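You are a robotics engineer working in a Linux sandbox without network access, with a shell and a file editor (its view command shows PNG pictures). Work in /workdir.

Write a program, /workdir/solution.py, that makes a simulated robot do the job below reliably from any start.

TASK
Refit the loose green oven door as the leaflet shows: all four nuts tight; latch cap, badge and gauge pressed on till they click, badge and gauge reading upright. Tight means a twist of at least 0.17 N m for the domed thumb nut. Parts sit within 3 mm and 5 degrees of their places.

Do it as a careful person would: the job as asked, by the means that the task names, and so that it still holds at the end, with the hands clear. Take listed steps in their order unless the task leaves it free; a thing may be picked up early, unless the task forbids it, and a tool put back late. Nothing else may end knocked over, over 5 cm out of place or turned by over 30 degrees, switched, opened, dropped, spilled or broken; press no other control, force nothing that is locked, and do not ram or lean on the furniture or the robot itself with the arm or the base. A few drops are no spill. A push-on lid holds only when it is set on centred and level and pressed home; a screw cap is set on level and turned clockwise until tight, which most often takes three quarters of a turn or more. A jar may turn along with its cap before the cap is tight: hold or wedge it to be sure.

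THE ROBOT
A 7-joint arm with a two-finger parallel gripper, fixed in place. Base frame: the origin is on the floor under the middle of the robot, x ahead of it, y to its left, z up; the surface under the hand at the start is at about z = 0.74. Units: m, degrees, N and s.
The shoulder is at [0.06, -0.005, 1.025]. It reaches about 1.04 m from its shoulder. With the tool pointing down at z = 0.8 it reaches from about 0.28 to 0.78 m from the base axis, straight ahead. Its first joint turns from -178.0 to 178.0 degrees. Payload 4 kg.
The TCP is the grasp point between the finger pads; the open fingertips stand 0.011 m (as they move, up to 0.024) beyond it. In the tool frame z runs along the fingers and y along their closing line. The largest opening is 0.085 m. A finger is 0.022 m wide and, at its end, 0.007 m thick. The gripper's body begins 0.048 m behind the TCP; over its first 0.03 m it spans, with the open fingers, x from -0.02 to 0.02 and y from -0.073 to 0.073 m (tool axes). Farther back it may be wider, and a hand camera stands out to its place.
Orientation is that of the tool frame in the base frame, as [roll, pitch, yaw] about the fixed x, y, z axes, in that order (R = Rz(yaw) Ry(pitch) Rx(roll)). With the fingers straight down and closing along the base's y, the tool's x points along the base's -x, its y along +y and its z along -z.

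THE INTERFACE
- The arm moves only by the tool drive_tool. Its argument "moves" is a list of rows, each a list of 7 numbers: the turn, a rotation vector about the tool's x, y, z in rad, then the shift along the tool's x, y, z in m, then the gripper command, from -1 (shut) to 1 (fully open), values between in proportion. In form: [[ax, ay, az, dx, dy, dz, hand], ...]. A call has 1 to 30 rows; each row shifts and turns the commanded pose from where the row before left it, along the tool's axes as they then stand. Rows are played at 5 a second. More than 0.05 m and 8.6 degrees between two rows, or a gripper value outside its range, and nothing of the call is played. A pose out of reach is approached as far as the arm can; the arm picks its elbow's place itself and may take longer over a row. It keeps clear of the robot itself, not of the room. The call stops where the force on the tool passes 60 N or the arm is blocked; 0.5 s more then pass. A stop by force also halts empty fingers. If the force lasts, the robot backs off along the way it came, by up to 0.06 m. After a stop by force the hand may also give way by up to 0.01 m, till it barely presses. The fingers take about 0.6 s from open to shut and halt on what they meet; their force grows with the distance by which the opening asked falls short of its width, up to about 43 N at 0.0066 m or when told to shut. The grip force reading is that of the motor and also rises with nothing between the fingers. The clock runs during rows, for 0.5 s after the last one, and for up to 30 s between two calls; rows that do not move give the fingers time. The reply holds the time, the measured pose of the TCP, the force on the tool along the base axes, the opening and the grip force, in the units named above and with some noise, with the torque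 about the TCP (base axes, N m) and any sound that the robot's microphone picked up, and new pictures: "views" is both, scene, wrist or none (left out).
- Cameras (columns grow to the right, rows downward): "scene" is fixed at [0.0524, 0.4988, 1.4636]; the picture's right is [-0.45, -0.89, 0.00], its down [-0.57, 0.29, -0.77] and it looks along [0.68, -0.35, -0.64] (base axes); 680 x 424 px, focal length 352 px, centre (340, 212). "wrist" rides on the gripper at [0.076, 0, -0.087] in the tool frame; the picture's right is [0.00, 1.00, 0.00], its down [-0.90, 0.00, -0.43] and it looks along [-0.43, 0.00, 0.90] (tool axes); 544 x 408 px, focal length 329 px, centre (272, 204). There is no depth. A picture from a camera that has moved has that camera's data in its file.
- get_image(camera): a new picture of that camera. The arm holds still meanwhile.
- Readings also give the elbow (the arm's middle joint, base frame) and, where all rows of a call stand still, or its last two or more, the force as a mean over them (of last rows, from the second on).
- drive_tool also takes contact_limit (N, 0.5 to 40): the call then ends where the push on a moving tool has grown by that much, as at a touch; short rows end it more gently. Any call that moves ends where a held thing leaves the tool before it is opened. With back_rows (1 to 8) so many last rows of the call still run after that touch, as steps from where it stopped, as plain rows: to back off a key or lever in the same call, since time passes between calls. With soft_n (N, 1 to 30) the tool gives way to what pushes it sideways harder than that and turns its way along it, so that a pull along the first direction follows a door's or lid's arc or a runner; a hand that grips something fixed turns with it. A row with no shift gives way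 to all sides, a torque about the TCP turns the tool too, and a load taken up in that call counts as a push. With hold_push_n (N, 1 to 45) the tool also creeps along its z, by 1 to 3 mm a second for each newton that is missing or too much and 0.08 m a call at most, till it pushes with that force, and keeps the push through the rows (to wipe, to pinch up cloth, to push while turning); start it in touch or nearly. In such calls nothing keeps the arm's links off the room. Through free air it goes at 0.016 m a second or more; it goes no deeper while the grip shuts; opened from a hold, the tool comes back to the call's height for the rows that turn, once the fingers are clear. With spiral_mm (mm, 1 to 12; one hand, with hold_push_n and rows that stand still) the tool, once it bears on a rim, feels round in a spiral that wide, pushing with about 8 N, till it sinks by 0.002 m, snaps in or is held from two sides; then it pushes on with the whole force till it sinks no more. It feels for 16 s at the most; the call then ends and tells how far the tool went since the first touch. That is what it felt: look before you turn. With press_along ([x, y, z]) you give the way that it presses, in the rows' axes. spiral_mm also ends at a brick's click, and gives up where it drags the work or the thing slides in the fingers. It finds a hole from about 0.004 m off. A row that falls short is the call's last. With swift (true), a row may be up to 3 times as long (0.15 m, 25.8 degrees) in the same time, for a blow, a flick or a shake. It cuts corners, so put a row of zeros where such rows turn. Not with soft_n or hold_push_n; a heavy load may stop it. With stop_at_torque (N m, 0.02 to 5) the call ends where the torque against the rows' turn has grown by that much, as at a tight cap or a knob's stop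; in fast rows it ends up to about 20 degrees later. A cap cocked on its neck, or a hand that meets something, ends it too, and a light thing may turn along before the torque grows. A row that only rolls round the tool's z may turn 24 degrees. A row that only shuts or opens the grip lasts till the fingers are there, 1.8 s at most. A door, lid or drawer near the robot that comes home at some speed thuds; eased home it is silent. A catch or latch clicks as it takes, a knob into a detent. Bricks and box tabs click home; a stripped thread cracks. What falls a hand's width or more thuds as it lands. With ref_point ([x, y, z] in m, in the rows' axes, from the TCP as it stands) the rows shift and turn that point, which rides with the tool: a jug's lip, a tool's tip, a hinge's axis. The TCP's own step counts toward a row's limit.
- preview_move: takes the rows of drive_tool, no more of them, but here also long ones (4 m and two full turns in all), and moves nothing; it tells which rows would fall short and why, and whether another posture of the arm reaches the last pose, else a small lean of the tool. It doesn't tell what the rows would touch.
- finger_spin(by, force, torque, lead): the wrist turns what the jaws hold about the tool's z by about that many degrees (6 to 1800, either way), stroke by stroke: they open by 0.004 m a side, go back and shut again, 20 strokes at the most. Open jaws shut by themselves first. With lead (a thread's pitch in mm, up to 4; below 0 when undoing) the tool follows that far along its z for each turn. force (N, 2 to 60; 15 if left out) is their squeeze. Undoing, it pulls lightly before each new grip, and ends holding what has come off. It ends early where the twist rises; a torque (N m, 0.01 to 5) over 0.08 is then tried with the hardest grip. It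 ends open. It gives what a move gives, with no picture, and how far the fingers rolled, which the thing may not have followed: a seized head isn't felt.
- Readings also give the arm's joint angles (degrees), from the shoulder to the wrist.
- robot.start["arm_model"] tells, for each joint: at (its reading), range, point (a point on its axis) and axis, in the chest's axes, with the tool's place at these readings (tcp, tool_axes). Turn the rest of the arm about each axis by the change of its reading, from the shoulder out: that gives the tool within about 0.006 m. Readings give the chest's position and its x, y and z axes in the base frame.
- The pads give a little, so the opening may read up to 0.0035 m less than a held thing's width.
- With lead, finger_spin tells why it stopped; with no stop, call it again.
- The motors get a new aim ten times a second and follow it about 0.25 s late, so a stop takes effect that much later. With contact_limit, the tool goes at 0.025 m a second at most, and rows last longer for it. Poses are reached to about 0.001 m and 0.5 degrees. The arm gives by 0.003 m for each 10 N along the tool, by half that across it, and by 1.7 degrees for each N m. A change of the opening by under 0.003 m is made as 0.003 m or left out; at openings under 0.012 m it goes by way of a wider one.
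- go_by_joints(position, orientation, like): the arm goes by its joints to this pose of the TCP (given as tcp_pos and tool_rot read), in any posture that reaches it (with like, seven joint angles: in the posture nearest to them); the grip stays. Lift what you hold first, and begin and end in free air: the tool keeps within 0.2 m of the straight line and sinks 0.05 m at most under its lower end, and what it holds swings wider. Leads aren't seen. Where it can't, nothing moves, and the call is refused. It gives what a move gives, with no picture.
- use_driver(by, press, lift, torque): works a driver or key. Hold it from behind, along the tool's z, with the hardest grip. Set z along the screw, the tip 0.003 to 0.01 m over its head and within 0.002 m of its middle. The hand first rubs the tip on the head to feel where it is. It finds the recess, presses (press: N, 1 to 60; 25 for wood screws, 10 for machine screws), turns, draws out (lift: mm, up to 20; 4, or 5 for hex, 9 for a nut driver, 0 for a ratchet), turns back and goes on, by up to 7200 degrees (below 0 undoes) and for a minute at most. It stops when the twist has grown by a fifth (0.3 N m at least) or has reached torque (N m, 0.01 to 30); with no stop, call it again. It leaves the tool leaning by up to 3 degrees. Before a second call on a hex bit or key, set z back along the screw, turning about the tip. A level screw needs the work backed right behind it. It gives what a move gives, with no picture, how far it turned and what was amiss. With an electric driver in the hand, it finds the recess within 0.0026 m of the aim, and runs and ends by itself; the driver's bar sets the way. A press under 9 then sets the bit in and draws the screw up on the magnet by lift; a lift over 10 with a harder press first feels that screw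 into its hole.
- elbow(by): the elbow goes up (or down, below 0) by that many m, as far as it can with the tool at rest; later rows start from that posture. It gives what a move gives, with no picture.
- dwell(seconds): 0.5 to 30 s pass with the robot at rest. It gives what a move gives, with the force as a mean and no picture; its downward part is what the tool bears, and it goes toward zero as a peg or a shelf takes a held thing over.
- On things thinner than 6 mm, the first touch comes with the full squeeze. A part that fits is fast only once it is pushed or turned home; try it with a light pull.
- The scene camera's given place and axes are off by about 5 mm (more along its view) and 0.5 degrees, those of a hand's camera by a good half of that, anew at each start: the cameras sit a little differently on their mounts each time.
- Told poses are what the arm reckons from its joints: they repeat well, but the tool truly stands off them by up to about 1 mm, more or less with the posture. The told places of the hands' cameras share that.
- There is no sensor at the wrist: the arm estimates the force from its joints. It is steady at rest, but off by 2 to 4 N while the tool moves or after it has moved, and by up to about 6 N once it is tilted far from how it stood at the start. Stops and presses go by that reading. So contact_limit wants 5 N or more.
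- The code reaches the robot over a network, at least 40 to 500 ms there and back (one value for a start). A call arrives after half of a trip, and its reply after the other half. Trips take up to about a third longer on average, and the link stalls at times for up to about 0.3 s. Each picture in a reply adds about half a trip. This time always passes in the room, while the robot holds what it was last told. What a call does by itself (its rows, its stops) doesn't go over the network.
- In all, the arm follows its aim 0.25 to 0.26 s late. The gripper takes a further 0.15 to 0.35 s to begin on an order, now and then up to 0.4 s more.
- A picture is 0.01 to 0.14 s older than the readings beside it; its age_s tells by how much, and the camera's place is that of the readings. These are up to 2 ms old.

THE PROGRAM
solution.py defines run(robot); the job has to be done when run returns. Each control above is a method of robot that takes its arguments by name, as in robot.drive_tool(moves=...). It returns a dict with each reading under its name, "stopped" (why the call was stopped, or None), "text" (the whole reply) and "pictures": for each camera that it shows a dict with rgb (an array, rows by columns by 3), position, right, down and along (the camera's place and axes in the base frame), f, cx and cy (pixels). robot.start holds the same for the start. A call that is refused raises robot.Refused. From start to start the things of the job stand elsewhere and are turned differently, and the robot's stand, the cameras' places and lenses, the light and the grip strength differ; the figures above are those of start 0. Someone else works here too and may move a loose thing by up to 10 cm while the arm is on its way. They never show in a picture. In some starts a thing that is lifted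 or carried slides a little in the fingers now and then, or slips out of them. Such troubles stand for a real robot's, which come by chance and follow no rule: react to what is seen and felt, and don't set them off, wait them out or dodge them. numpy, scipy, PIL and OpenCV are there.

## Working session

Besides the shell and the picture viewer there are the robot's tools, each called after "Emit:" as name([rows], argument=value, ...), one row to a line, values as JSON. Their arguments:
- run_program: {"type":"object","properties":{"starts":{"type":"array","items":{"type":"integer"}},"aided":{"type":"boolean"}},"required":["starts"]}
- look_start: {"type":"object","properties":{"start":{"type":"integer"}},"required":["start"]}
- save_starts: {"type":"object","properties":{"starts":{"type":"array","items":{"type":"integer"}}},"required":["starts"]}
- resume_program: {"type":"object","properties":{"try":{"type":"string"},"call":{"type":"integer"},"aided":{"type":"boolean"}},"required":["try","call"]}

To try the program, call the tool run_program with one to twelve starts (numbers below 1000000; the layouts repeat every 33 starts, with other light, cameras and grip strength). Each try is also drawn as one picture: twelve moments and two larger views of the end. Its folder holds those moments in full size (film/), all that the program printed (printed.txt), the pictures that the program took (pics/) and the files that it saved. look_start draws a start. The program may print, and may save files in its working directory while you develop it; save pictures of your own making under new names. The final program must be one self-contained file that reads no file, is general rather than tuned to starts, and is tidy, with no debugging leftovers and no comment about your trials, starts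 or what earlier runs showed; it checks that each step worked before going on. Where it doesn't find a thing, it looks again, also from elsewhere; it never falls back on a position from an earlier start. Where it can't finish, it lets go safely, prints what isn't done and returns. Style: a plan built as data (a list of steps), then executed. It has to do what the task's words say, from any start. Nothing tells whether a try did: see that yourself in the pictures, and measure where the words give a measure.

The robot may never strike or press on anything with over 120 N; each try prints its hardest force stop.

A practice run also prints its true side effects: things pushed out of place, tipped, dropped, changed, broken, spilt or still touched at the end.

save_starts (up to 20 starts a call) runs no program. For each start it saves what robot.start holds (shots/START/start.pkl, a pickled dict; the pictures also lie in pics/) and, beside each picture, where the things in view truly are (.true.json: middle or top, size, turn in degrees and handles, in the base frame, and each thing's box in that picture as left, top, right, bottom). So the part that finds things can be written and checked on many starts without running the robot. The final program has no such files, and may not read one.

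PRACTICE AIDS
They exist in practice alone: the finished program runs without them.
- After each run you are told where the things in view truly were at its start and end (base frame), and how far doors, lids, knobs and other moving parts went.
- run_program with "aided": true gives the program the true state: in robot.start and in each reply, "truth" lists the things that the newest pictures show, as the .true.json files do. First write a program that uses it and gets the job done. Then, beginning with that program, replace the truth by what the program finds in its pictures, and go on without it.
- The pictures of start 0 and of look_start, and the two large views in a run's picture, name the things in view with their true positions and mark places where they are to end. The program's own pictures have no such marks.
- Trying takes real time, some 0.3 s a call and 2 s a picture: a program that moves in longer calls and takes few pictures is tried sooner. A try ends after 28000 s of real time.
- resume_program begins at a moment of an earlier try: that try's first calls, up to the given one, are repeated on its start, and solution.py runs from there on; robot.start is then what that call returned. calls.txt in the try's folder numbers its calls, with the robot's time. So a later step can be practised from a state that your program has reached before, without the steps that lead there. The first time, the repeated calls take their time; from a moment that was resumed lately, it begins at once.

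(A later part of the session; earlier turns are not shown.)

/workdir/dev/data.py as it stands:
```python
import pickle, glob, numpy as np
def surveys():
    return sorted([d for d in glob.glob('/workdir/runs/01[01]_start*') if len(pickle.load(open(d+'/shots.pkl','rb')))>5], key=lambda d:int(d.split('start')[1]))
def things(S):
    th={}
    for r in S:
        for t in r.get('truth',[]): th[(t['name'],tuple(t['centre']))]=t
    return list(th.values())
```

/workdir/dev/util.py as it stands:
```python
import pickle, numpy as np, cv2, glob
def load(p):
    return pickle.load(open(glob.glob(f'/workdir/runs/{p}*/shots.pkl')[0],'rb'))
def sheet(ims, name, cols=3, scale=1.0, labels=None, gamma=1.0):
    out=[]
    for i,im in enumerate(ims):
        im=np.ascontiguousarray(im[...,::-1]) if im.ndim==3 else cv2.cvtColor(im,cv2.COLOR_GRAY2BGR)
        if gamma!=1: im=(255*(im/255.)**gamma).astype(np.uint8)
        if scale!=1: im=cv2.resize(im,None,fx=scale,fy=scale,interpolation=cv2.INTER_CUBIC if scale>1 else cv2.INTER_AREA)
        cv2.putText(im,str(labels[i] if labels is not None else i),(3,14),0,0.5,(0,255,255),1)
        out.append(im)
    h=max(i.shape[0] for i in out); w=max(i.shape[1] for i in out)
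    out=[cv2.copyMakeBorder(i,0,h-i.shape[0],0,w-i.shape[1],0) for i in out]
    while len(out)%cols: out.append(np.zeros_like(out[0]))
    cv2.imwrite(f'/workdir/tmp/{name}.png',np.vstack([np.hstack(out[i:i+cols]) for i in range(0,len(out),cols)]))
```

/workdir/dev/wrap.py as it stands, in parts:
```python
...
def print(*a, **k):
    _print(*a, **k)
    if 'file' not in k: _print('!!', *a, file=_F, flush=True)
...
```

```bash
cd /workdir/dev; cat src/g_job.py; cat wrap.py lib.py
```

```text
# ---------------------------------------------------------------- the plan

@dataclass(eq=False)
class Step:
    what: str
    kind: Kind
    seat: tuple                 # of the part's underside, in mm along, up and over the door
    rise: float                 # mm over its seat at which the part meets its pins
    rest: float = 1.5           # mm over its seat under which it is on them
    finish: str = 'set'         # 'set', 'screw' or 'press'


PLAN = [
    Step('upper hinge strap', STRAP, (154.3, 75, 34), 20),
    Step('lower hinge strap', STRAP, (154.3, -75, 34), 20),
    Step('nut on the upper strap', NUT, (135, 75, 45), 9, 8, 'screw'),
    Step('nut on the lower strap', NUT, (135, -75, 45), 9, 8, 'screw'),
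    Step('latch bush', BUSH, (-95, -60, 34), 24),
    Step('latch bar', LATCH, (-147.2, -60, 42), 16),
    Step('latch cap', CAP, (-95, -60, 50), 8, 4, 'press'),
    Step('outer pillar', PILLAR, (-172, 25, 34), 46),
    Step('inner pillar', PILLAR, (-72, 25, 34), 46),
    Step('handle bar', HANDLE, (-120.8, 25, 60), 20),
    Step('outer nut on the handle', NUT, (-172, 25, 71), 9, 8, 'screw'),
    Step('inner nut on the handle', NUT, (-72, 25, 71), 9, 8, 'screw'),
    Step('heat gauge', GAUGE, (25, 70, 34), 5, 3, 'press'),
    Step('name badge', BADGE, (25, -85, 34), 5.5, 3.5, 'press')]

# Where the hand's camera looks (mm along and up the door), how it is turned and leant, and from how far.
SURVEY = [(0, -90, 0, 18, 400), (-300, 170, 45, 18, 340), (-320, 30, 80, 18, 350), (-270, -110, 110, 18, 340),
          (-100, -40, 110, 15, 240), (-60, -110, 40, 15, 250), (70, 20, -30, 15, 240), (100, -100, -110, 15, 240),
          (270, -110, -110, 18, 340), (320, 30, -80, 18, 350), (300, 170, -45, 18, 340)]
WORKPLACE = (-480, 480, -235, 350)
TIGHT = 0.25                    # N m
ATTEMPTS = 5
GIVE = 0.3 * MM                 # of the arm along the tool, for each newton
CLOSE = [(14, 7), (8, 4), (5, 2.2), (4, 1.4), (3, 1.0)]


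# ---------------------------------------------------------------- the job

class Job:
    def __init__(self, robot):
        self.robot, self.arm = robot, Arm(robot)
        self.mount, self.door, self.leaflet = np.eye(4), None, None
        self.loose, self.doubted, self.fitted = [], [], {}
        self.held = self.grip = self.in_hand = None

    # ---- what is where

    def seat_of(self, step, door=None):
        return (self.door if door is None else door) @ pose(np.array(step.seat) * MM)

    def things(self, but=None):
        """The shapes and poses of the parts that lie about or are on the door."""
        return ([(part.kind.shape, part.pose) for part in self.loose if part is not but]
                + [(step.kind.shape, self.seat_of(step)) for step in self.fitted if step is not but])

    def low_obstacles(self, but=None):
        return np.vstack([skin(*thing) for thing in [(DOOR, self.door), *self.things(but)]])

    def obstacles(self, but=None):
        return np.vstack([self.low_obstacles(but), apply(self.leaflet, LEAFLET_SHEET), apply(self.door, SURROUNDINGS)])

    def blockers(self, T, but=None):
        return [thing for thing in self.things(but) if norm(thing[1][:2, 3] - T[:2, 3]) < 0.12]

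    # ---- getting about

    def way_to(self, goal, level=TABLE + 0.135):
        """Poses that lead to goal, with the TCP no lower than level between its ends, and in front of the leaflet."""
        start, end = (raised(T, max(level - T[2, 3], 0)) for T in (self.arm.aim, goal))
        way = [start, start, end, end]
        if norm(start[:2, 3] - end[:2, 3]) > 0.05:
            way[1:3] = [pose(-self.door[:3, 1] * max(apply(inv(self.door), T[:3, 3])[1] - 0.1, 0)) @ T
                        for T in (start, end)]
        return [within_reach(T) for T in way] + [goal]

    def carry_to(self, goal):
        """As way_to, but only as high as the held part needs to clear what lies under its way."""
        way, points = self.way_to(goal), self.low_obstacles(self.held)
        track = np.vstack([np.linspace(a[:2, 3], b[:2, 3], 25) for a, b in zip(way, way[1:])])
        under = cKDTree(track).query(points[:, :2])[0] < (0.7 * self.held.kind.length + 45) * MM
        hang = self.arm.aim[2, 3] - (self.arm.aim @ self.in_hand)[2, 3]
        return self.way_to(goal, points[under, 2].max(initial=TABLE) + 14 * MM + hang)

    def view(self):
        return View(self.arm.reply['pictures']['wrist'], self.mount, self.arm.at, self.arm.width)

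    def look(self, *goals):
        self.arm.go(*goals, rest=1, views='wrist')
        return self.view()

    # ---- finding the door and the parts

    def find_door(self):
        """A first guess from the fixed camera; the arm moves aside if it is in the way."""
        picture = self.robot.start['pictures']['scene']
        for aside in (50, -50, 0):
            self.door, match = spot_door([View(picture)], (0.35, 0.05), 850, 8)
            if match > 0.55:
                self.arm.unwind(bearing(downward(self.door[:3, 3], 0)))
                return
            self.arm.unwind(aside)
            picture = self.robot.get_image(camera='scene')['pictures']['scene']
        raise Trouble('the door is not to be seen')

    def survey(self, wanted, twist=0):
        """Looks the workplace over, and fixes the door, the camera's mount, the leaflet and the wanted parts."""
        self.arm.opening, views = OPEN, []
        self.arm.go(within_reach(raised(self.arm.aim, max(TABLE + 0.2 - self.arm.aim[2, 3], 0))))
        for u, v, yaw, lean, distance in SURVEY:
            target = apply(self.door, (u * MM, v * MM, 0.02))
            views.append(self.look(vantage(target, heading(self.door) + 90 + yaw * (1 - twist), lean, distance * MM)))
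        door, mount, match = calibrate(views, spot_door(views, self.door[:3, 3], 400, 4)[0])
        if match < 0.25:
            raise Trouble('the door does not show clearly')
        self.door, self.leaflet = door, spot_leaflet(views, door)
        if not self.fitted:
            self.mount = mount
        self.loose = [part for part in self.loose if self.on_door(part)]
        for part in self.loose:
            wanted.remove(part.kind)
        self.loose += find_parts([*wanted, LID, LID], views, door, WORKPLACE, door, self.loose, self.doubted)

    def on_door(self, part):
        return part.pose[2, 3] > TABLE + 10 * MM

    def search_near(self, kind, place):
        """Looks from three sides for a part that has left that place."""
        u, v, _ = apply(inv(self.door), place) / MM
        target = apply(self.door, np.array([np.clip(u, -400, 340), np.clip(v, -170, 190), 10]) * MM)
        facing = bearing(downward(target, 0))
        self.arm.opening = OPEN
        views = [self.look(*self.way_to(vantage(target, facing + yaw, 14, 0.33), TABLE + 0.2)) for yaw in (-60, 0, 60)]
        box = tuple(np.clip(np.round([u - 190, u + 190, v - 190, v + 190]),
                            np.repeat(WORKPLACE[::2], 2), np.repeat(WORKPLACE[1::2], 2)))
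        found = find_parts([kind], views, self.door, box, self.door, self.loose, self.doubted)
        self.loose += [part for part in found if part.score > (0.7 if kind is NUT else 0.9)]

    def recognise(self, part, view):
        """Corrects a lying part's pose by a close view; tells how well it shows there."""
        kind, blockers = part.kind, [(DOOR[:1], self.door), *self.blockers(part.pose, part)]
        starts = [part.pose @ pose(yaw=yaw) for yaw in ((0, 180) if kind is HANDLE else (0,))]
        if kind is NUT:
            starts += [part.pose @ pose(shift) for shift in circle(5 * MM, 0, n=5)]
        T, match = max((fit(kind.shape, T, [view], CLOSE, blockers=blockers) for T in starts), key=lambda one: one[1])
        if kind in (GAUGE, BADGE):
            T, _ = read_print(kind, T, view)
        part.pose = T
        return match

    # ---- taking a part and putting it down

    def take(self, step):
        """Finds a part for the step and shuts the fingers on it."""
        for tries in range(8):
            parts = [part for part in self.loose if part.kind is step.kind]
            if not parts:
                self.survey([other.kind for other in PLAN if other not in self.fitted], 0.1 * (tries % 3))
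                continue
            part = max(parts, key=lambda part: (self.on_door(part), part.score))
            place = part.pose[:3, 3]
            if self.grasp(part, step):
                return
            self.loose.remove(part)
            self.doubted.append(part)
            self.search_near(step.kind, place)
        raise Trouble(f'the {step.kind.name} is not to be found')

    def grasp(self, part, step):
        """Tells whether the part was there to be taken."""
        arm = self.arm
        grip, arm.opening = plan_grip(part, self.seat_of(step), self.obstacles(part)), OPEN
        if self.recognise(part, self.look(*self.way_to(within_reach(raised(grip.tool, 0.1))))) < 0.12:
            return False
        grip, before = plan_grip(part, self.seat_of(step), self.obstacles(part)), part.pose
        above = within_reach(raised(grip.tool, 0.1))
        view = self.look(above, above, raised(grip.tool, 0.04))
        if self.recognise(part, view) < 0.12 or norm(part.pose[:3, 3] - before[:3, 3]) > 8 * MM:
            return False
        turn = wrap(2 * heading(part.pose @ inv(before))) / 2 * (not grip.hold.round)
        grip.tool = pose(part.pose[:3, 3], turn) @ pose(-before[:3, 3]) @ grip.tool
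        arm.opening = grip.opening
        arm.go(raised(grip.tool, 0.04), rest=3)
        arm.play(arm.route([grip.tool], 6 * MM) + [grip.tool], contact_limit=10)
        if arm.at[2, 3] - grip.tool[2, 3] > 2.5 * MM:
            arm.go(raised(arm.aim, 0.05))
            return False
        grip.tool = arm.at
        arm.set_fingers(0, views='wrist')
        self.held, self.grip, self.in_hand = part, grip, inv(arm.at) @ grip.squared(part)
        if not self.holding():
            self.let_go()
            return False
        return True

    def holding(self):
        return self.held is not None and abs(self.arm.width / MM - self.grip.hold.width) < 2.2

    def let_go(self):
        """Takes the push off, opens the fingers a little and draws them up."""
        arm, push = self.arm, max(self.arm.reply['force'][2] - 3, 0)
        if push > 2:
            arm.note(arm.play([raised(arm.aim, push * GIVE)]))
        arm.set_fingers(min(arm.width + 13 * MM, OPEN))
        self.held = None
        arm.go(within_reach(raised(arm.aim, 0.04)), step=0.02)

    def put_down(self):
        """Lays the held part on a free spot of the door, where the hand can take it from straight above."""
        part, points = self.held, self.obstacles(self.held)
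        points = points[points[:, 2] > TABLE + (DOOR_TOP + 3) * MM]

        def cost(spot):
            tool = spot @ inv(self.in_hand)
            beside = cKDTree(Part(part.kind, spot).spine()[:, :2]).query(points[points[:, 2] < TABLE + 0.1, :2])[0].min()
            room = min(clearance(tool, self.arm.width, self.grip.opening, points) / MM,
                       beside / MM - part.kind.width / 2 - 12)
            return strain(tool) + 1000 * (not reachable(tool)) + max(22 - room, 0) + 15 * max(4 - room, 0)

        spot = min((self.door @ pose((u * MM, v * MM, DOOR_TOP * MM), yaw)
                    for u in (30, 60, 0) for v in (-18, -35) for yaw in range(0, 360, 20)), key=cost)
        tool = spot @ inv(self.in_hand)
        self.arm.go(*self.carry_to(raised(tool, 12 * MM)))
        self.arm.note(self.arm.play(self.arm.route([raised(tool, -1.5 * MM)], 3 * MM), contact_limit=6))
        part.pose = pose((*(self.arm.at @ self.in_hand)[:2, 3], spot[2, 3]), heading(self.arm.at @ self.in_hand))
        self.let_go()

    # ---- fitting a part

    def check_grip(self, view):
        """Measures where the part is in the fingers."""
        kind, T = self.held.kind, view.tool @ self.in_hand
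        square = pose(yaw=tilt_and_yaw(view.tool)[1] - heading(T)) if not kind.length else np.eye(4)
        T, match = fit(kind.shape, T @ square, [view], CLOSE[1:], np.array([2, 200, 2000, FIXED, FIXED, 1]))
        T = T @ inv(square)
        if kind is GAUGE:
            T, _ = read_print(kind, T, view)
        self.in_hand = inv(view.tool) @ T

    def sight_door(self, view):
        """The door's pose as the arm reckons it in this posture."""
        blockers = self.things() + [(self.held.kind.shape, view.tool @ self.in_hand)]
        blockers = [thing for thing in blockers if norm(thing[1][:2, 3] - view.tool[:2, 3]) < 0.3]
        door, match = fit(DOOR, self.door, [view], CLOSE[2:], np.array([25, 25, FIXED, FIXED, FIXED, 8]), blockers)
        return door

    def seated_tool(self, step, door, yaw):
        """The upright tool pose that has the held part on its seat; yaw holds where the part's turn is free."""
        seat = self.seat_of(step, door)
        if step.kind.turns_matter:
            yaw = tilt_and_yaw(seat @ inv(self.in_hand))[1]
        tool = downward((0, 0, 0), yaw)
        return pose(seat[:3, 3] - (tool @ self.in_hand)[:3, 3]) @ tool

    def set_on(self, step):
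        """Brings the held part over its pins and down onto them."""
        arm, hover = self.arm, (step.rise + 9) * MM
        yaw = bearing(downward(self.seat_of(step)[:3, 3], 0))
        tool = self.seated_tool(step, self.door, yaw)
        way = self.carry_to(raised(tool, hover))
        for _ in range(3):
            view = self.look(*way)
            if not self.holding():
                raise Trouble('the part has slipped')
            self.check_grip(view)
            tool = self.seated_tool(step, self.sight_door(view), yaw)
            arm.go(raised(tool, hover - 4 * MM), rest=1)
            arm.sounds.clear()
            arm.note(arm.play(arm.route([raised(tool, -2 * MM)], 3 * MM), contact_limit=6))
            for _ in range(2):
                gap = (arm.at[2, 3] - tool[2, 3]) / MM
                if gap > step.rest or step.kind is NUT and not _:
                    arm.bear(10, 3, spiral_mm=4)
            if (arm.at[2, 3] - tool[2, 3]) / MM <= step.rest and self.holding():
                self.loose.remove(self.held)
                self.fitted[step] = 'on'
                return
            way = [raised(arm.aim, tool[2, 3] + hover - arm.aim[2, 3]), raised(tool, hover)]
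        raise Trouble('it does not go onto its pins')

    def screw_down(self, step):
        """Turns the nut until the twist tells that it is tight."""
        self.held, turned_by = None, 0
        for _ in range(5):
            reply = self.arm.note(self.robot.finger_spin(by=1800, force=15, torque=TIGHT, lead=1.0))
            self.arm.opening = self.arm.width
            turned_by += reply['fingers rolled']
            if reply['stopped']:
                break
        if 'twist' not in (reply['stopped'] or ''):
            raise Trouble('the nut does not get tight')

    def press_home(self, step):
        """Pushes harder and harder till the part clicks: in the grip first, then with the shut fingertips."""
        arm = self.arm
        for push in (14, 22, 30):
            if self.held and 'snap' not in arm.sounds:
                arm.bear(push, 5)
        if 'snap' in arm.sounds:
            return
        if self.held:
            self.let_go()
        top = apply(self.seat_of(step), (0, 0, step.kind.height * MM + finger_tip(0)))
        tool = downward(top, tilt_and_yaw(arm.aim)[1])
        arm.go(*self.way_to(raised(tool, 0.015), tool[2, 3] + 0.03))
        arm.set_fingers(0)
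        arm.note(arm.play(arm.route([raised(tool, -2 * MM)], 3 * MM), contact_limit=6))
        for push in (30, 38, 45):
            if 'snap' not in arm.sounds:
                arm.bear(push, 6)
        if 'snap' not in arm.sounds:
            raise Trouble('it does not click')

    def inspect(self, step):
        """Looks whether the part sits where it should."""
        seat = self.seat_of(step)
        self.arm.opening = OPEN
        view = self.look(within_reach(raised(self.arm.aim, 0.04)))
        T, match = fit(step.kind.shape, seat, [view], CLOSE[1:], blockers=self.blockers(seat, step))

    def carry_out(self, step):
        for attempt in range(ATTEMPTS):
            try:
                if step not in self.fitted:
                    self.take(step)
                    for _ in range(2):
                        if not self.grip.fits:
                            self.put_down()
                            self.take(step)
                    self.set_on(step)
                if step.finish == 'screw':
                    self.screw_down(step)
                elif step.finish == 'press':
                    self.press_home(step)
                self.let_go()
                self.inspect(step)
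                return
            except Trouble as trouble:
                print(f'{step.what}: {trouble}')
                self.free_hand(step)
        raise Trouble(f'gave up on the {step.what}')

    def free_hand(self, step):
        """After a mishap: lays down what is still held, and draws the hand up."""
        if self.holding() and step not in self.fitted:
            self.put_down()
            return
        if self.held in self.loose:
            self.held.pose = pose((*(self.arm.at @ self.in_hand)[:2, 3], TABLE), heading(self.held.pose))
        self.let_go()

    def withdraw(self):
        self.arm.opening = OPEN
        self.arm.go(within_reach(raised(self.arm.aim, max(TABLE + 0.24 - self.arm.aim[2, 3], 0))))


def run(robot):
    job, todo = Job(robot), list(PLAN)
    try:
        job.find_door()
        job.survey([step.kind for step in PLAN])
        while todo:
            job.carry_out(todo[0])
            todo.pop(0)
    except (Trouble, robot.Refused) as trouble:
        print('Stopped:', trouble)
    try:
        if job.held:
            job.let_go()
        job.withdraw()
    except (Trouble, robot.Refused) as trouble:
        print('The hand could not be drawn clear:', trouble)
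    print('Not done: ' + ', '.join(step.what for step in todo) if todo else 'The door is refitted.')


# ======== development wrapper
import pickle, time, traceback, sys
_run, _LOG, _JOB = run, [], []
_F = open('log.txt', 'w')
def _say(*a): print(*a, file=_F, flush=True)
def _strip(r):
    r = {k: v for k, v in r.items() if k != 'arm_model'}
    if r.get('pictures'):
        r['pictures'] = {c: {**p, 'rgb': cv2.imencode('.png', p['rgb'])[1]} for c, p in r['pictures'].items()}
    return r
_PLAIN = {'t','tcp_pos','tool_rot','force','ft_torque','grip_width','grip_force','stopped','text','pictures','truth','joint angles','elbow','chest position','chest axes','mean force','arm_model',"joints allow a turn about the tool's z of"}
class _Spy:
    def __init__(self, robot):
        self.r, self.Refused, self.start = robot, robot.Refused, robot.start
        _LOG.append(dict(name='start', reply=_strip(robot.start)))
    def __getattr__(self, name):
        def call(**kw):
            if name == 'finger_spin' and QUICK and _JOB[0].step is not None and PLAN.index(_JOB[0].step) in QUICK:
                r = dict(self.r.finger_spin(**{**kw, 'by': 300})); r['stopped'] = 'twist (quick)'; r['fingers rolled'] = 2150
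            else:
                r = getattr(self.r, name)(**kw)
            j = _JOB[0]; f = sys._getframe(1); stack = []
            while f: stack.append(f.f_code.co_name); f = f.f_back
            stack = [s for s in stack if hasattr(Job, s) and s not in ('look', 'carry_out')]
            _LOG.append(dict(name=name, kw=kw, reply=_strip(r), where=stack[:1], step=j.step and PLAN.index(j.step), door=j.door, mount=j.mount,
                             in_hand=j.in_hand if j.held else None, loose=[(p.kind.name, p.pose) for p in j.loose]))
            if 'tcp_pos' in r:
                p = np.array(r['tcp_pos']) if j.door is None else apply(inv(j.door), r['tcp_pos'])
                _say('  #%d %.0fs %s %s%s uvz %s F %s w %.1f J %s %s %s' % (len(_LOG) - 1, r['t'], stack[:1], name if name != 'drive_tool' else len(kw['moves']),
                     {k: v for k, v in kw.items() if k not in ('moves', 'position', 'orientation', 'like')} or '', (p * 1000).round(1).tolist(), np.round(r['force']).astype(int).tolist(), r['grip_width'] * 1000,
                     [round(a) for a in r['joint angles']], r['stopped'] or '', {k: v for k, v in r.items() if k not in _PLAIN} or ''))
            return r
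        return call
_init, _carry, _fit, _read = Job.__init__, Job.carry_out, fit, read_print
def _new_init(self, robot): _JOB.append(self); self.step = None; _init(self, robot)
def _new_carry(self, step):
    self.step = step; _say('==', PLAN.index(step), step.what, 'real %.0f' % (time.time() - _T0)); _carry(self, step)
def fit(shape, T, views, *a, **k):
    U, m = _fit(shape, T, views, *a, **k); who = sys._getframe(1).f_code.co_name
    if who == '<genexpr>': who = sys._getframe(2).f_code.co_name
    if hasattr(Job, who):
        e = inv(T) @ U
        _LOG[-1].setdefault('fits', []).append((who, T, U, m))
        _say('     fit', who, '%.2f' % m, (e[:3, 3] * 1000).round(1).tolist(), np.degrees(turn_of(e)).round(1).tolist())
    return U, m
def read_print(kind, T, view):
    U, m = _read(kind, T, view); _say('     print %.2f turn %.1f' % (m, heading(inv(T) @ U))); return U, m
_print = print
def print(*a, **k):
    _print(*a, **k)
    if 'file' not in k: _print('!!', *a, file=_F, flush=True)
Job.__init__, Job.carry_out = _new_init, _new_carry
def run(robot):
    global _T0
    _T0 = time.time()
    try: _run(_Spy(robot))
    except Exception: print(traceback.format_exc()[-900:])
    finally:
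        pickle.dump(_LOG, open('log.pkl', 'wb')); _say('real %.0f' % (time.time() - _T0))
import glob
for f in sorted(glob.glob('/workdir/dev/src/*.py')): exec(compile(open(f).read(),f,'exec'))
from util import sheet
from data import *
import time, sys
def tool_of(r): return screw(r['tcp_pos'], Rot.from_euler('xyz', r['tool_rot'], degrees=True).as_rotvec())
def view_of(r,mount=np.eye(4)): return View(r['pictures']['wrist'],mount,tool_of(r),r['grip_width'])
NAMES={'hinge strap':STRAP,'domed thumb nut':NUT,'latch bush':BUSH,'latch bar':LATCH,'latch cap':CAP,'handle pillar':PILLAR,'handle bar':HANDLE,'heat gauge':GAUGE,'name badge':BADGE,'model hotplate lid':LID}
def true_pose(t): return pose((*t['centre'][:2],t['foot_top_z'][0]),t['yaw'])
def overlay(v,items,box=None,scale=3,pad=15,gamma=0.85,mask=False):
    uv=np.vstack([v.edges(s,T)[1] for s,T in items]+[np.zeros((0,2))])
    if box is None:
        if not len(uv): return np.zeros((10,10,3),np.uint8)
        box=np.r_[uv.min(0)-pad,uv.max(0)+pad]
    x0,y0,x1,y1=np.clip(np.array(box).astype(int),0,[543,407,544,408])
    rgb=v.rgb.copy()
    if mask: rgb[cv2.dilate(v.free,None)>v.free]=(0,255,255)
    im=cv2.resize((255*(rgb[y0:y1,x0:x1].clip(0,255)/255.)**gamma).astype(np.uint8),None,fx=scale,fy=scale,interpolation=cv2.INTER_CUBIC)
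    for q in ((uv-[x0,y0]+.5)*scale-.5): cv2.circle(im,(int(q[0]*16),int(q[1]*16)),8,(255,0,255),-1,cv2.LINE_AA,4)
    return im
def load_log(d):
    L=pickle.load(open(glob.glob(f'/workdir/runs/{d}')[0]+'/log.pkl','rb')); return L
def log_view(e,mount=None):
    r=e['reply']; p=dict(r['pictures']['wrist']); p['rgb']=cv2.imdecode(p['rgb'],1)
    return View(p,e['mount'] if mount is None else mount,tool_of(r),r['grip_width'])
```

```bash
cd /workdir; ls runs; ls runs/012_start4 | head -20; sed -e 's/{.contact_limit.: \([0-9]*\)}/CL\1/; s/the push on the tool grew.*/TOUCH/' runs/012_start4/log.txt | cut -c1-210 | sed -n '/== 2 /,/== 4 /p'
```

```text
002_start1
004_start1
005_start8
006_start8
007_start8
008_start8
009_start41
009_start74
009_start8
010_start0
010_start1
010_start13
010_start15
010_start32
010_start4
010_start6
010_start7
011_start10
011_start15
011_start17
011_start18
011_start22
011_start25
011_start34
011_start38
011_start7
011_start9
012_start4
calls.txt
film
film.png
log.pkl
log.txt
pics
printed.txt
solution.py
== 2 nut on the upper strap real 317
  #45 127s ['grasp'] 20{'views': 'wrist'} uvz [124.9, -187.4, 124.5] F [1, 1, -1] w 85.2 J [-14, 22, 16, 118, -9, 41, 5]  
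     fit recognise 0.31 [-3.1, 2.9, 0.0] [-0.0, -0.0, -0.1]
     fit recognise 0.23 [-6.9, 7.0, -0.0] [-0.0, -0.0, -0.0]
     fit recognise 0.31 [-4.7, -1.9, 0.0] [-0.0, -0.0, -0.1]
     fit recognise 0.31 [0.9, -0.1, 0.0] [-0.0, -0.0, -0.1]
     fit recognise 0.31 [0.9, 5.8, 0.0] [-0.0, -0.0, -0.1]
     fit recognise 0.31 [-4.7, 7.6, 0.0] [-0.0, -0.0, -0.1]
  #46 128s ['grasp'] 5{'views': 'wrist'} uvz [121.5, -185.4, 64.5] F [-2, -2, -2] w 85.2 J [-16, 30, 13, 121, -13, 30, 8]  
     fit recognise 0.29 [-1.0, -0.6, 0.0] [-0.0, -0.0, 0.3]
     fit recognise 0.29 [-6.0, -0.6, 0.0] [-0.0, -0.0, 0.3]
     fit recognise 0.29 [-2.5, -5.3, 0.0] [-0.0, -0.0, 0.3]
     fit recognise 0.29 [3.1, -3.5, 0.0] [-0.0, -0.0, 0.3]
     fit recognise 0.30 [3.0, 2.4, 0.0] [-0.0, -0.0, 0.3]
     fit recognise 0.30 [-2.5, 4.2, 0.0] [-0.0, -0.0, 0.3]
  #47 131s ['grasp'] 4 uvz [120.7, -186.1, 64.8] F [-1, -2, -2] w 42.4 J [-16, 30, 13, 122, -13, 30, 8]  
  #48 133s ['grasp'] 8CL10 uvz [120.3, -185.8, 24.8] F [1, -1, -1] w 42.4 J [-18, 36, 10, 123, -15, 23, 10]  
  #49 135s ['grasp'] 1{'views': 'wrist'} uvz [120.4, -185.5, 25.0] F [1, -1, -1] w 24.4 J [-18, 36, 10, 123, -15, 23, 10]  
  #50 138s ['set_on'] 12{'views': 'wrist'} uvz [135.4, 74.5, 87.4] F [0, 0, -2] w 24.4 J [-10, 52, 12, 66, -10, 63, 6]  
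     fit check_grip 0.26 [-0.7, 0.0, 0.0] [-0.0, -0.0, -0.0]
     fit sight_door 0.45 [-0.1, -0.4, -0.0] [-0.0, 0.0, -0.0]
  #51 140s ['set_on'] 2 uvz [135.6, 75.1, 84.1] F [0, 1, -2] w 24.4 J [-11, 53, 12, 65, -10, 63, 7]  
  #52 141s ['set_on'] 6CL6 uvz [135.2, 74.5, 77.2] F [0, 0, -4] w 23.6 J [-11, 53, 11, 65, -11, 63, 7] stopped in row 5: the force on the tool changed by as much as was asked; the commanded pose now lies on the
  #53 148s ['set_on'] 3{'hold_push_n': 10, 'spiral_mm': 4} uvz [134.8, 73.9, 77.2] F [0, 0, -2] w 23.6 J [-10, 52, 11, 68, -10, 59, 7] stopped in row 3: it sank and bears again, or is held from two sides; the c
  #54 169s ['screw_down'] finger_spin{'by': 1800, 'force': 15, 'torque': 0.25, 'lead': 1.0} uvz [134.9, 74.1, 77.1] F [0, 1, -2] w 36.0 J [0, 55, 34, 70, -31, 62, -100] twist (quick) {'fingers rolled': 2150, 's
  #55 170s ['let_go'] 1 uvz [135.0, 74.1, 77.1] F [0, 1, -2] w 48.8 J [0, 55, 34, 70, -31, 62, -100]  
  #56 172s ['let_go'] 3 uvz [134.5, 74.1, 116.9] F [0, 0, -4] w 48.8 J [1, 52, 35, 68, -29, 67, -102]  
  #57 173s ['inspect'] 2{'views': 'wrist'} uvz [135.3, 73.9, 156.7] F [2, 1, -3] w 84.8 J [0, 50, 36, 64, -28, 72, -103]  
     fit inspect 0.31 [-1.8, 3.5, 0.0] [0.0, -0.0, -0.0]
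== 3 nut on the lower strap real 498
  #58 179s ['grasp'] 26{'views': 'wrist'} uvz [374.6, -87.4, 124.8] F [-1, 0, -2] w 84.8 J [-46, 47, -5, 69, 4, 64, 71]  
     fit recognise 0.30 [-2.6, 3.2, -0.0] [-0.0, -0.0, 0.0]
     fit recognise 0.30 [-7.6, 3.2, -0.0] [-0.0, -0.0, 0.0]
     fit recognise 0.30 [-4.1, -1.5, -0.0] [-0.0, -0.0, 0.0]
     fit recognise 0.30 [1.5, 0.3, -0.0] [-0.0, -0.0, 0.0]
     fit recognise 0.30 [1.5, 6.1, -0.0] [-0.0, -0.0, 0.0]
     fit recognise 0.30 [-4.1, 8.0, -0.0] [-0.0, -0.0, 0.0]
  #59 181s ['grasp'] 6{'views': 'wrist'} uvz [371.4, -84.1, 64.4] F [1, 0, -3] w 84.8 J [-44, 51, -1, 72, 1, 56, 58]  
     fit recognise 0.10 [-1.5, 0.3, -0.0] [0.0, -0.0, -0.0]
     fit recognise 0.10 [1.6, -3.0, 0.0] [0.0, -0.0, -0.1]
     fit recognise 0.10 [-2.2, -2.8, 0.0] [0.0, 0.0, -0.0]
     fit recognise 0.09 [1.7, 1.1, 0.0] [-0.0, 0.0, 0.1]
     fit recognise 0.09 [3.0, -2.1, 0.0] [0.0, -0.0, -0.0]
     fit recognise 0.09 [-0.4, -0.1, 0.0] [0.0, 0.0, 0.0]
  #60 187s ['search_near'] 22{'views': 'wrist'} uvz [352.7, -89.8, 230.8] F [0, -2, -4] w 84.8 J [-18, 37, 32, 75, -8, 65, -55]  
  #61 190s ['search_near'] 13{'views': 'wrist'} uvz [348.4, -78.2, 231.4] F [1, 1, -2] w 84.8 J [-34, 30, 12, 82, -8, 55, 6]  
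  #62 193s ['search_near'] 13{'views': 'wrist'} uvz [336.3, -75.5, 231.3] F [1, 0, -2] w 84.8 J [-52, 35, -8, 74, -9, 65, 67]  
  #63 197s ['grasp'] 13{'views': 'wrist'} uvz [356.9, -35.0, 125.0] F [0, 0, -2] w 84.8 J [-33, 51, 13, 62, -11, 69, 0]  
     fit recognise 0.22 [1.1, 5.6, -0.0] [-0.0, -0.0, 0.2]
     fit recognise 0.21 [-3.9, 5.6, -0.0] [-0.0, -0.0, 0.2]
     fit recognise 0.21 [-0.4, 0.9, -0.0] [-0.0, -0.0, 0.1]
     fit recognise 0.29 [3.0, -1.5, 0.0] [-0.0, -0.0, -0.0]
     fit recognise 0.29 [3.0, 4.4, 0.0] [-0.0, -0.0, -0.0]
     fit recognise 0.29 [-2.6, 6.2, 0.0] [-0.0, -0.0, -0.0]
  #64 199s ['grasp'] 5{'views': 'wrist'} uvz [355.8, -34.2, 65.7] F [-1, 1, -2] w 84.8 J [-33, 55, 12, 65, -11, 61, 1]  
     fit recognise 0.31 [-0.5, -0.4, 0.0] [0.0, -0.0, 0.1]
     fit recognise 0.31 [-5.5, -0.4, 0.0] [0.0, -0.0, 0.1]
     fit recognise 0.31 [-2.0, -5.2, 0.0] [0.0, -0.0, 0.1]
     fit recognise 0.31 [3.6, -3.4, 0.0] [0.0, -0.0, 0.1]
     fit recognise 0.31 [3.6, 2.5, 0.0] [0.0, -0.0, 0.1]
     fit recognise 0.31 [-2.0, 4.3, 0.0] [0.0, -0.0, 0.1]
  #65 201s ['grasp'] 4 uvz [355.4, -34.7, 65.4] F [0, 1, -3] w 42.4 J [-33, 54, 12, 66, -11, 61, 1]  
  #66 204s ['grasp'] 8CL10 uvz [355.3, -34.9, 25.4] F [-1, -1, -2] w 42.4 J [-34, 58, 12, 67, -12, 57, 1]  
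  #67 206s ['grasp'] 1{'views': 'wrist'} uvz [355.4, -34.8, 25.7] F [-1, -1, -2] w 24.8 J [-34, 58, 12, 67, -12, 57, 1]  
  #68 209s ['set_on'] 11{'views': 'wrist'} uvz [134.7, -76.0, 88.7] F [-2, 1, -3] w 24.8 J [-16, 36, 7, 100, -6, 45, 6]  
     fit check_grip 0.23 [-1.5, 0.0, 0.0] [-0.0, -0.0, -0.0]
     fit sight_door 0.45 [-0.2, 0.1, -0.0] [-0.0, 0.0, -0.0]
  #69 210s ['set_on'] 2 uvz [135.3, -73.6, 84.4] F [-3, 0, -5] w 24.8 J [-16, 37, 7, 99, -6, 44, 6]  
  #70 212s ['set_on'] 6CL6 uvz [135.2, -74.0, 79.7] F [-1, 0, -3] w 24.0 J [-16, 38, 7, 100, -6, 44, 6] stopped in row 4: the force on the tool changed by as much as was asked; the commanded pose now lies on th
  #71 229s ['set_on'] 3{'hold_push_n': 10, 'spiral_mm': 4} uvz [135.5, -74.3, 76.8] F [3, 13, 5] w 23.6 J [-17, 38, 7, 100, -7, 43, 7]  {'the tool went since the first touch': [-0.0002, -0.0001, -0.0006]}
  #72 250s ['screw_down'] finger_spin{'by': 1800, 'force': 15, 'torque': 0.25, 'lead': 1.0} uvz [135.0, -74.9, 75.7] F [-2, 1, -2] w 36.0 J [4, 43, 39, 100, -33, 50, -89] twist (quick) {'fingers rolled': 2150, 
  #73 251s ['let_go'] 1 uvz [135.0, -74.9, 75.7] F [-2, 1, -2] w 48.8 J [4, 43, 39, 100, -33, 50, -89]  
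  #74 252s ['let_go'] 3 uvz [135.0, -75.1, 116.5] F [-1, 0, -5] w 48.8 J [5, 39, 41, 98, -30, 55, -92]  
  #75 254s ['inspect'] 2{'views': 'wrist'} uvz [134.8, -75.2, 155.8] F [-1, -1, -5] w 84.8 J [7, 36, 43, 95, -27, 61, -94]  
     fit inspect 0.28 [-2.1, 2.7, 0.0] [-0.0, 0.0, 0.1]
== 4 latch bush real 763
```

View /workdir/start0/pics/000_scene.png

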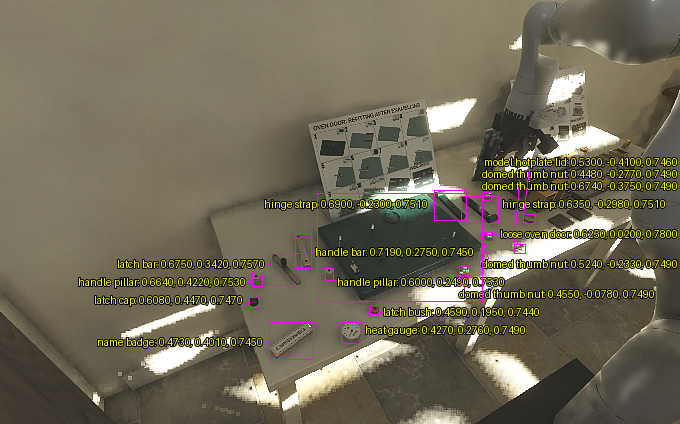

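```bash
cd /workdir; sed -e 's/{.contact_limit.: \([0-9]*\)}/CL\1/; s/stopped in row [0-9]*: the force on the tool changed.*/TOUCH/' runs/012_start4/log.txt | cut -c1-190 | sed -n '/== 12 /,$p'; grep -E "^==|recognise" runs/012_start4/log.txt | awk '/^==/{printf "\n%s %s %s: ",$2,$3,$4} /recog/{printf "%s ",$3}'; python - <<'E'
import pickle
L=pickle.load(open('/workdir/runs/012_start4/log.pkl','rb'))
print({k:v for k,v in L[54]['reply'].items() if k not in('truth','pictures')})
E
```

```text
== 12 heat gauge real 2108
  #173 548s ['grasp'] 24{'views': 'wrist'} uvz [-343.3, -104.5, 128.6] F [-1, 0, -2] w 84.8 J [31, 38, -11, 87, 9, 55, -14]  
     fit recognise 0.50 [0.4, 0.6, -0.0] [-0.0, 0.0, -0.2]
     print 0.88 turn -28.5
  #174 552s ['grasp'] 12{'views': 'wrist'} uvz [-342.4, -103.5, 68.4] F [-1, 1, -2] w 84.8 J [40, 43, 4, 90, -4, 47, -63]  
     fit recognise 0.51 [0.4, 0.0, -0.0] [0.0, 0.0, -0.0]
     print 0.82 turn 0.0
  #175 554s ['grasp'] 4 uvz [-342.5, -103.5, 68.8] F [-1, 1, -2] w 62.0 J [40, 43, 4, 90, -4, 47, -63]  
  #176 557s ['grasp'] 8CL10 uvz [-341.9, -103.8, 28.4] F [-2, 0, -3] w 62.0 J [39, 47, 4, 92, -5, 42, -63]  
  #177 559s ['grasp'] 1{'views': 'wrist'} uvz [-341.9, -103.8, 28.9] F [-2, 0, -3] w 44.0 J [39, 47, 4, 92, -5, 42, -63]  
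  #178 563s ['set_on'] 17{'views': 'wrist'} uvz [25.3, 68.9, 77.0] F [-1, 1, -4] w 44.0 J [-6, 50, -2, 73, 2, 57, 3]  
     fit check_grip 0.58 [-0.9, 0.0, 0.0] [-0.0, -0.0, -0.0]
     print 0.83 turn -0.5
     fit sight_door 0.55 [0.2, 0.1, -0.0] [-0.0, 0.0, -0.0]
  #179 565s ['set_on'] 2 uvz [24.7, 70.0, 72.9] F [-1, 1, -4] w 44.0 J [-6, 50, -2, 73, 2, 57, 4]  
  #180 566s ['set_on'] 5CL6 uvz [25.0, 70.9, 64.1] F [-2, 1, 0] w 44.0 J [-6, 51, -2, 73, 2, 56, 4]  
  #181 568s ['press_home'] 5{'hold_push_n': 14} uvz [25.0, 71.0, 64.0] F [-7, 1, 14] w 44.0 J [-6, 51, -2, 73, 2, 56, 4]  
  #182 570s ['press_home'] 5{'hold_push_n': 22} uvz [25.0, 71.0, 63.9] F [-10, 1, 22] w 44.0 J [-6, 51, -2, 73, 2, 56, 4]  
  #183 572s ['press_home'] 5{'hold_push_n': 30} uvz [25.0, 71.0, 63.8] F [-15, 2, 30] w 44.0 J [-6, 51, -2, 73, 2, 56, 4]  
  #184 572s ['let_go'] 1 uvz [25.0, 71.1, 63.9] F [-10, 1, 18] w 44.0 J [-6, 51, -2, 73, 2, 56, 4]  
  #185 574s ['let_go'] 1 uvz [25.1, 70.7, 62.7] F [0, 0, -5] w 57.2 J [-6, 51, -2, 73, 2, 56, 4]  
  #186 575s ['let_go'] 3 uvz [25.1, 71.0, 89.7] F [0, 0, -5] w 57.2 J [-6, 49, -2, 72, 2, 59, 4]  
  #187 576s ['let_go'] 1 uvz [24.9, 70.0, 102.4] F [0, -1, -3] w 57.2 J [-6, 48, -2, 71, 2, 60, 4]  
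  #188 578s ['press_home'] 5 uvz [24.9, 70.1, 91.6] F [-1, 0, -3] w 57.2 J [-7, 49, -2, 72, 1, 60, 4]  
  #189 580s ['press_home'] 1 uvz [24.7, 70.1, 91.0] F [-1, 1, -3] w 0.0 J [-7, 49, -2, 72, 1, 60, 4]  
  #190 582s ['press_home'] 6CL6 uvz [25.3, 69.9, 77.1] F [-1, 1, -1] w 0.0 J [-6, 50, -2, 73, 2, 57, 4] TOUCH
  #191 584s ['press_home'] 6{'hold_push_n': 30} uvz [25.3, 70.1, 76.7] F [-12, 2, 30] w 0.0 J [-6, 50, -2, 73, 2, 57, 4]  
  #192 586s ['press_home'] 6{'hold_push_n': 38} uvz [25.1, 69.6, 75.6] F [-15, 1, 38] w 0.0 J [-6, 50, -2, 73, 2, 57, 4]  {'heard': 'snap'}
  #193 586s ['let_go'] 1 uvz [25.1, 69.6, 75.7] F [-9, 0, 23] w 0.0 J [-6, 50, -2, 73, 2, 57, 4]  
  #194 589s ['let_go'] 1 uvz [24.8, 70.2, 76.4] F [0, 0, -2] w 12.8 J [-6, 50, -2, 73, 2, 57, 4]  
  #195 590s ['let_go'] 3 uvz [25.7, 69.9, 101.5] F [0, 0, -4] w 12.8 J [-6, 48, -2, 72, 2, 60, 4]  
  #196 591s ['let_go'] 1 uvz [24.9, 70.3, 115.3] F [0, 3, -4] w 12.8 J [-6, 47, -2, 70, 1, 62, 4]  
  #197 593s ['inspect'] 2{'views': 'wrist'} uvz [24.5, 70.2, 156.0] F [0, 0, -5] w 85.2 J [-6, 45, -2, 67, 1, 68, 4]  
     fit inspect 0.55 [0.3, 0.6, -0.0] [0.0, 0.0, 0.1]
== 13 name badge real 2346
  #198 598s ['grasp'] 18{'views': 'wrist'} uvz [-397.6, 243.0, 127.1] F [2, 1, -3] w 85.2 J [45, 74, 30, 28, 12, 58, -68]  
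     fit recognise 0.75 [0.6, 0.8, -0.0] [-0.0, -0.0, -0.1]
     print 0.79 turn 0.0
  #199 600s ['grasp'] 5{'views': 'wrist'} uvz [-397.9, 241.8, 67.1] F [2, 1, -3] w 85.2 J [46, 78, 31, 30, 13, 54, -72]  
     fit recognise 0.78 [-0.1, -0.2, -0.0] [0.0, -0.0, 0.0]
     print 0.77 turn -0.0
  #200 602s ['grasp'] 4 uvz [-397.9, 241.8, 67.2] F [2, 1, -3] w 73.2 J [46, 78, 31, 30, 13, 54, -72]  
  #201 604s ['grasp'] 8CL10 uvz [-398.1, 241.7, 26.0] F [2, 2, -2] w 73.2 J [46, 82, 31, 29, 13, 52, -74]  
  #202 606s ['grasp'] 1{'views': 'wrist'} uvz [-399.3, 242.8, 34.1] F [2, 2, 1] w 0.0 J [46, 82, 32, 29, 13, 52, -75]  
  #203 608s ['let_go'] 1 uvz [-399.2, 242.7, 34.5] F [3, 2, -5] w 12.8 J [46, 82, 32, 29, 13, 52, -75]  
  #204 610s ['let_go'] 3 uvz [-397.9, 242.2, 66.5] F [3, 1, -6] w 12.8 J [45, 78, 31, 30, 13, 54, -72]  
  #205 611s ['let_go'] 1 uvz [-398.9, 242.7, 73.9] F [3, 0, -5] w 12.8 J [46, 78, 31, 30, 13, 54, -72]  
  #206 614s ['search_near'] 14{'views': 'wrist'} uvz [-367.4, 167.6, 228.9] F [1, 1, -4] w 84.8 J [35, 59, 18, 29, -4, 77, -61]  
  #207 618s ['search_near'] 13{'views': 'wrist'} uvz [-388.5, 180.5, 231.7] F [-1, 0, -4] w 84.8 J [28, 60, 4, 26, -4, 75, 1]  
  #208 621s ['search_near'] 13{'views': 'wrist'} uvz [-391.4, 155.5, 229.5] F [1, 0, -4] w 84.8 J [21, 59, -10, 28, -3, 76, 64]  
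  #209 628s ['grasp'] 24{'views': 'wrist'} uvz [-411.3, 243.7, 126.2] F [5, 1, -2] w 84.8 J [47, 77, 44, 24, -4, 60, -64]  
     fit recognise 0.74 [-0.7, -0.2, -0.0] [-0.0, 0.0, -0.1]
     print 0.79 turn 180.0
  #210 630s ['grasp'] 5{'views': 'wrist'} uvz [-413.1, 244.4, 66.7] F [4, 2, -4] w 84.8 J [47, 82, 45, 24, -4, 56, -67]  
     fit recognise 0.77 [0.1, -0.3, -0.0] [0.0, -0.0, -0.0]
     print 0.78 turn -0.0
  #211 632s ['grasp'] 4 uvz [-412.8, 244.5, 66.6] F [4, 2, -4] w 55.6 J [47, 82, 45, 24, -4, 56, -67]  
  #212 635s ['grasp'] 8CL10 uvz [-413.5, 244.0, 27.2] F [2, 0, 0] w 55.6 J [47, 85, 45, 24, -3, 54, -69]  
  #213 636s ['grasp'] 1{'views': 'wrist'} uvz [-414.1, 244.9, 29.5] F [3, 3, 1] w 28.8 J [47, 85, 45, 23, -3, 54, -69]  
  #214 642s ['put_down'] 20 uvz [14.6, -28.6, 75.3] F [1, 0, -4] w 28.8 J [57, 56, 56, 124, -4, 1, -70]  
  #215 644s ['put_down'] 5CL6 uvz [14.6, -29.6, 63.7] F [2, 0, -1] w 28.8 J [56, 57, 54, 124, -4, -1, -71] TOUCH
  #216 646s ['let_go'] 1 uvz [16.0, -29.6, 64.0] F [3, 2, -1] w 42.4 J [56, 57, 54, 124, -4, -1, -70]  
  #217 648s ['let_go'] 3 uvz [15.6, -29.8, 103.6] F [1, 2, -4] w 42.4 J [58, 52, 58, 124, -2, 4, -68]  
  #218 651s ['grasp'] 11{'views': 'wrist'} uvz [29.4, -18.8, 159.7] F [0, -1, -3] w 85.2 J [8, 35, 24, 89, -16, 60, -30]  
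     fit recognise 0.69 [-0.4, -0.2, -0.0] [-0.0, 0.0, -6.0]
     print 0.79 turn -0.0
  #219 653s ['grasp'] 5{'views': 'wrist'} uvz [30.1, -18.1, 99.0] F [0, -1, -4] w 85.2 J [8, 40, 24, 93, -19, 52, -33]  
     fit recognise 0.71 [1.1, -0.2, -0.0] [0.0, 0.0, -0.1]
     print 0.77 turn -0.0
  #220 655s ['grasp'] 4 uvz [28.2, -18.2, 99.4] F [-1, -2, -5] w 46.4 J [8, 40, 24, 93, -19, 52, -33]  
  #221 658s ['grasp'] 8CL10 uvz [28.2, -18.8, 59.4] F [-1, 0, -2] w 46.4 J [7, 44, 22, 95, -21, 46, -32]  
  #222 660s ['grasp'] 1{'views': 'wrist'} uvz [28.1, -18.6, 59.5] F [0, 2, -2] w 28.0 J [7, 44, 22, 95, -21, 46, -32]  
  #223 665s ['set_on'] 25{'views': 'wrist'} uvz [25.7, -85.4, 74.2] F [-1, 0, -4] w 28.0 J [-17, 36, -14, 107, 13, 39, 86]  
     fit check_grip 0.70 [-0.9, -0.0, -0.0] [0.0, 0.0, 0.0]
     fit sight_door 0.46 [-0.0, -0.0, 0.0] [-0.0, 0.0, 0.0]
  #224 667s ['set_on'] 2 uvz [26.8, -85.7, 69.7] F [1, 0, -4] w 28.0 J [-17, 36, -14, 107, 13, 38, 86]  
  #225 668s ['set_on'] 5CL6 uvz [26.9, -85.2, 61.2] F [0, 0, -3] w 28.0 J [-17, 37, -14, 108, 13, 37, 86] TOUCH
  #226 670s ['press_home'] 5{'hold_push_n': 14} uvz [26.7, -84.9, 60.7] F [-5, 1, 12] w 28.0 J [-17, 37, -13, 108, 14, 36, 85]  
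  #227 672s ['press_home'] 5{'hold_push_n': 22} uvz [26.8, -84.7, 60.3] F [-7, 1, 21] w 28.0 J [-17, 37, -13, 108, 14, 36, 85]  
  #228 674s ['press_home'] 5{'hold_push_n': 30} uvz [26.3, -85.0, 59.3] F [-10, 2, 29] w 28.0 J [-17, 37, -13, 108, 14, 36, 85]  {'heard': 'snap'}
  #229 674s ['let_go'] 1 uvz [26.3, -85.0, 59.3] F [-6, 1, 14] w 28.0 J [-17, 37, -13, 108, 14, 36, 85]  
  #230 677s ['let_go'] 1 uvz [26.3, -85.0, 59.3] F [-2, 0, -3] w 41.2 J [-17, 37, -13, 108, 14, 36, 85]  
  #231 678s ['let_go'] 3 uvz [26.6, -84.6, 91.7] F [2, 0, -5] w 41.2 J [-18, 34, -15, 106, 12, 41, 86]  
  #232 679s ['let_go'] 1 uvz [25.8, -84.9, 100.1] F [0, 0, -6] w 41.2 J [-18, 33, -15, 106, 12, 43, 86]  
  #233 680s ['inspect'] 2{'views': 'wrist'} uvz [26.2, -84.6, 140.0] F [0, 0, -6] w 84.8 J [-20, 29, -17, 103, 10, 49, 88]  
     fit inspect 0.76 [0.7, 0.1, -0.0] [0.0, 0.0, 0.1]
  #234 682s ['withdraw'] 3 uvz [26.4, -84.3, 240.2] F [-2, 0, -4] w 84.8 J [-21, 22, -19, 94, 7, 66, 91]  
!! The door is refitted.
real 2612

0 upper hinge: 0.68 0.66 
1 lower hinge: 0.62 0.56 0.53 0.50 
2 nut on: 0.31 0.23 0.31 0.31 0.31 0.31 0.29 0.29 0.29 0.29 0.30 0.30 
3 nut on: 0.30 0.30 0.30 0.30 0.30 0.30 0.10 0.10 0.10 0.09 0.09 0.09 0.22 0.21 0.21 0.29 0.29 0.29 0.31 0.31 0.31 0.31 0.31 0.31 
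4 latch bush: 0.54 0.56 
5 latch bar: 0.60 0.62 
6 latch cap: 0.48 0.54 
7 outer pillar: 0.50 0.52 
8 inner pillar: 0.41 0.43 
9 handle bar: 0.68 0.67 0.61 0.60 
10 outer nut: 0.36 0.36 0.36 0.36 0.36 0.36 0.31 0.31 0.31 0.31 0.31 0.31 
11 inner nut: 0.23 0.23 0.23 0.30 0.30 0.30 0.31 0.31 0.31 0.31 0.31 0.31 
12 heat gauge: 0.50 0.51 
13 name badge: 0.75 0.78 0.74 0.77 0.69 0.71 {'stopped': 'twist (quick)', 'text': 't: 169.2\ntcp_pos: [0.6488, -0.1654, 0.8171]\ntool_rot: [-178.2, 0.7, -135.7]\nforce: [0.1, 0.7, -2.2]\nmean force: [0.1, 0.68, -2.55]\nft_torque: [-0.06, -0.02, -0.17]\ngrip_width: 0.036\ngrip_force: 0.1\njoint angles: [0.4, 54.6, 33.9, 69.6, -30.7, 62.5, -100.5]\nelbow: [0.405, -0.004, 1.265]\nchest position: [0.0001, -0.0001, 1.0249]\nchest axes: [[1.0, 0.0, 0.0], [0.0, 1.0, 0.0], [0.0, 0.0, 1.0]]\nfingers rolled: 300.0\nstrokes: 3', 't': 169.2, 'tcp_pos': [0.6488, -0.1654, 0.8171], 'tool_rot': [-178.2, 0.7, -135.7], 'force': [0.1, 0.7, -2.2], 'mean force': [0.1, 0.68, -2.55], 'ft_torque': [-0.06, -0.02, -0.17], 'grip_width': 0.036, 'grip_force': 0.1, 'joint angles': [0.4, 54.6, 33.9, 69.6, -30.7, 62.5, -100.5], 'elbow': [0.405, -0.004, 1.265], 'chest position': [0.0001, -0.0001, 1.0249], 'chest axes': [[1.0, 0.0, 0.0], [0.0, 1.0, 0.0], [0.0, 0.0, 1.0]], 'fingers rolled': 2150, 'strokes': 3}
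```

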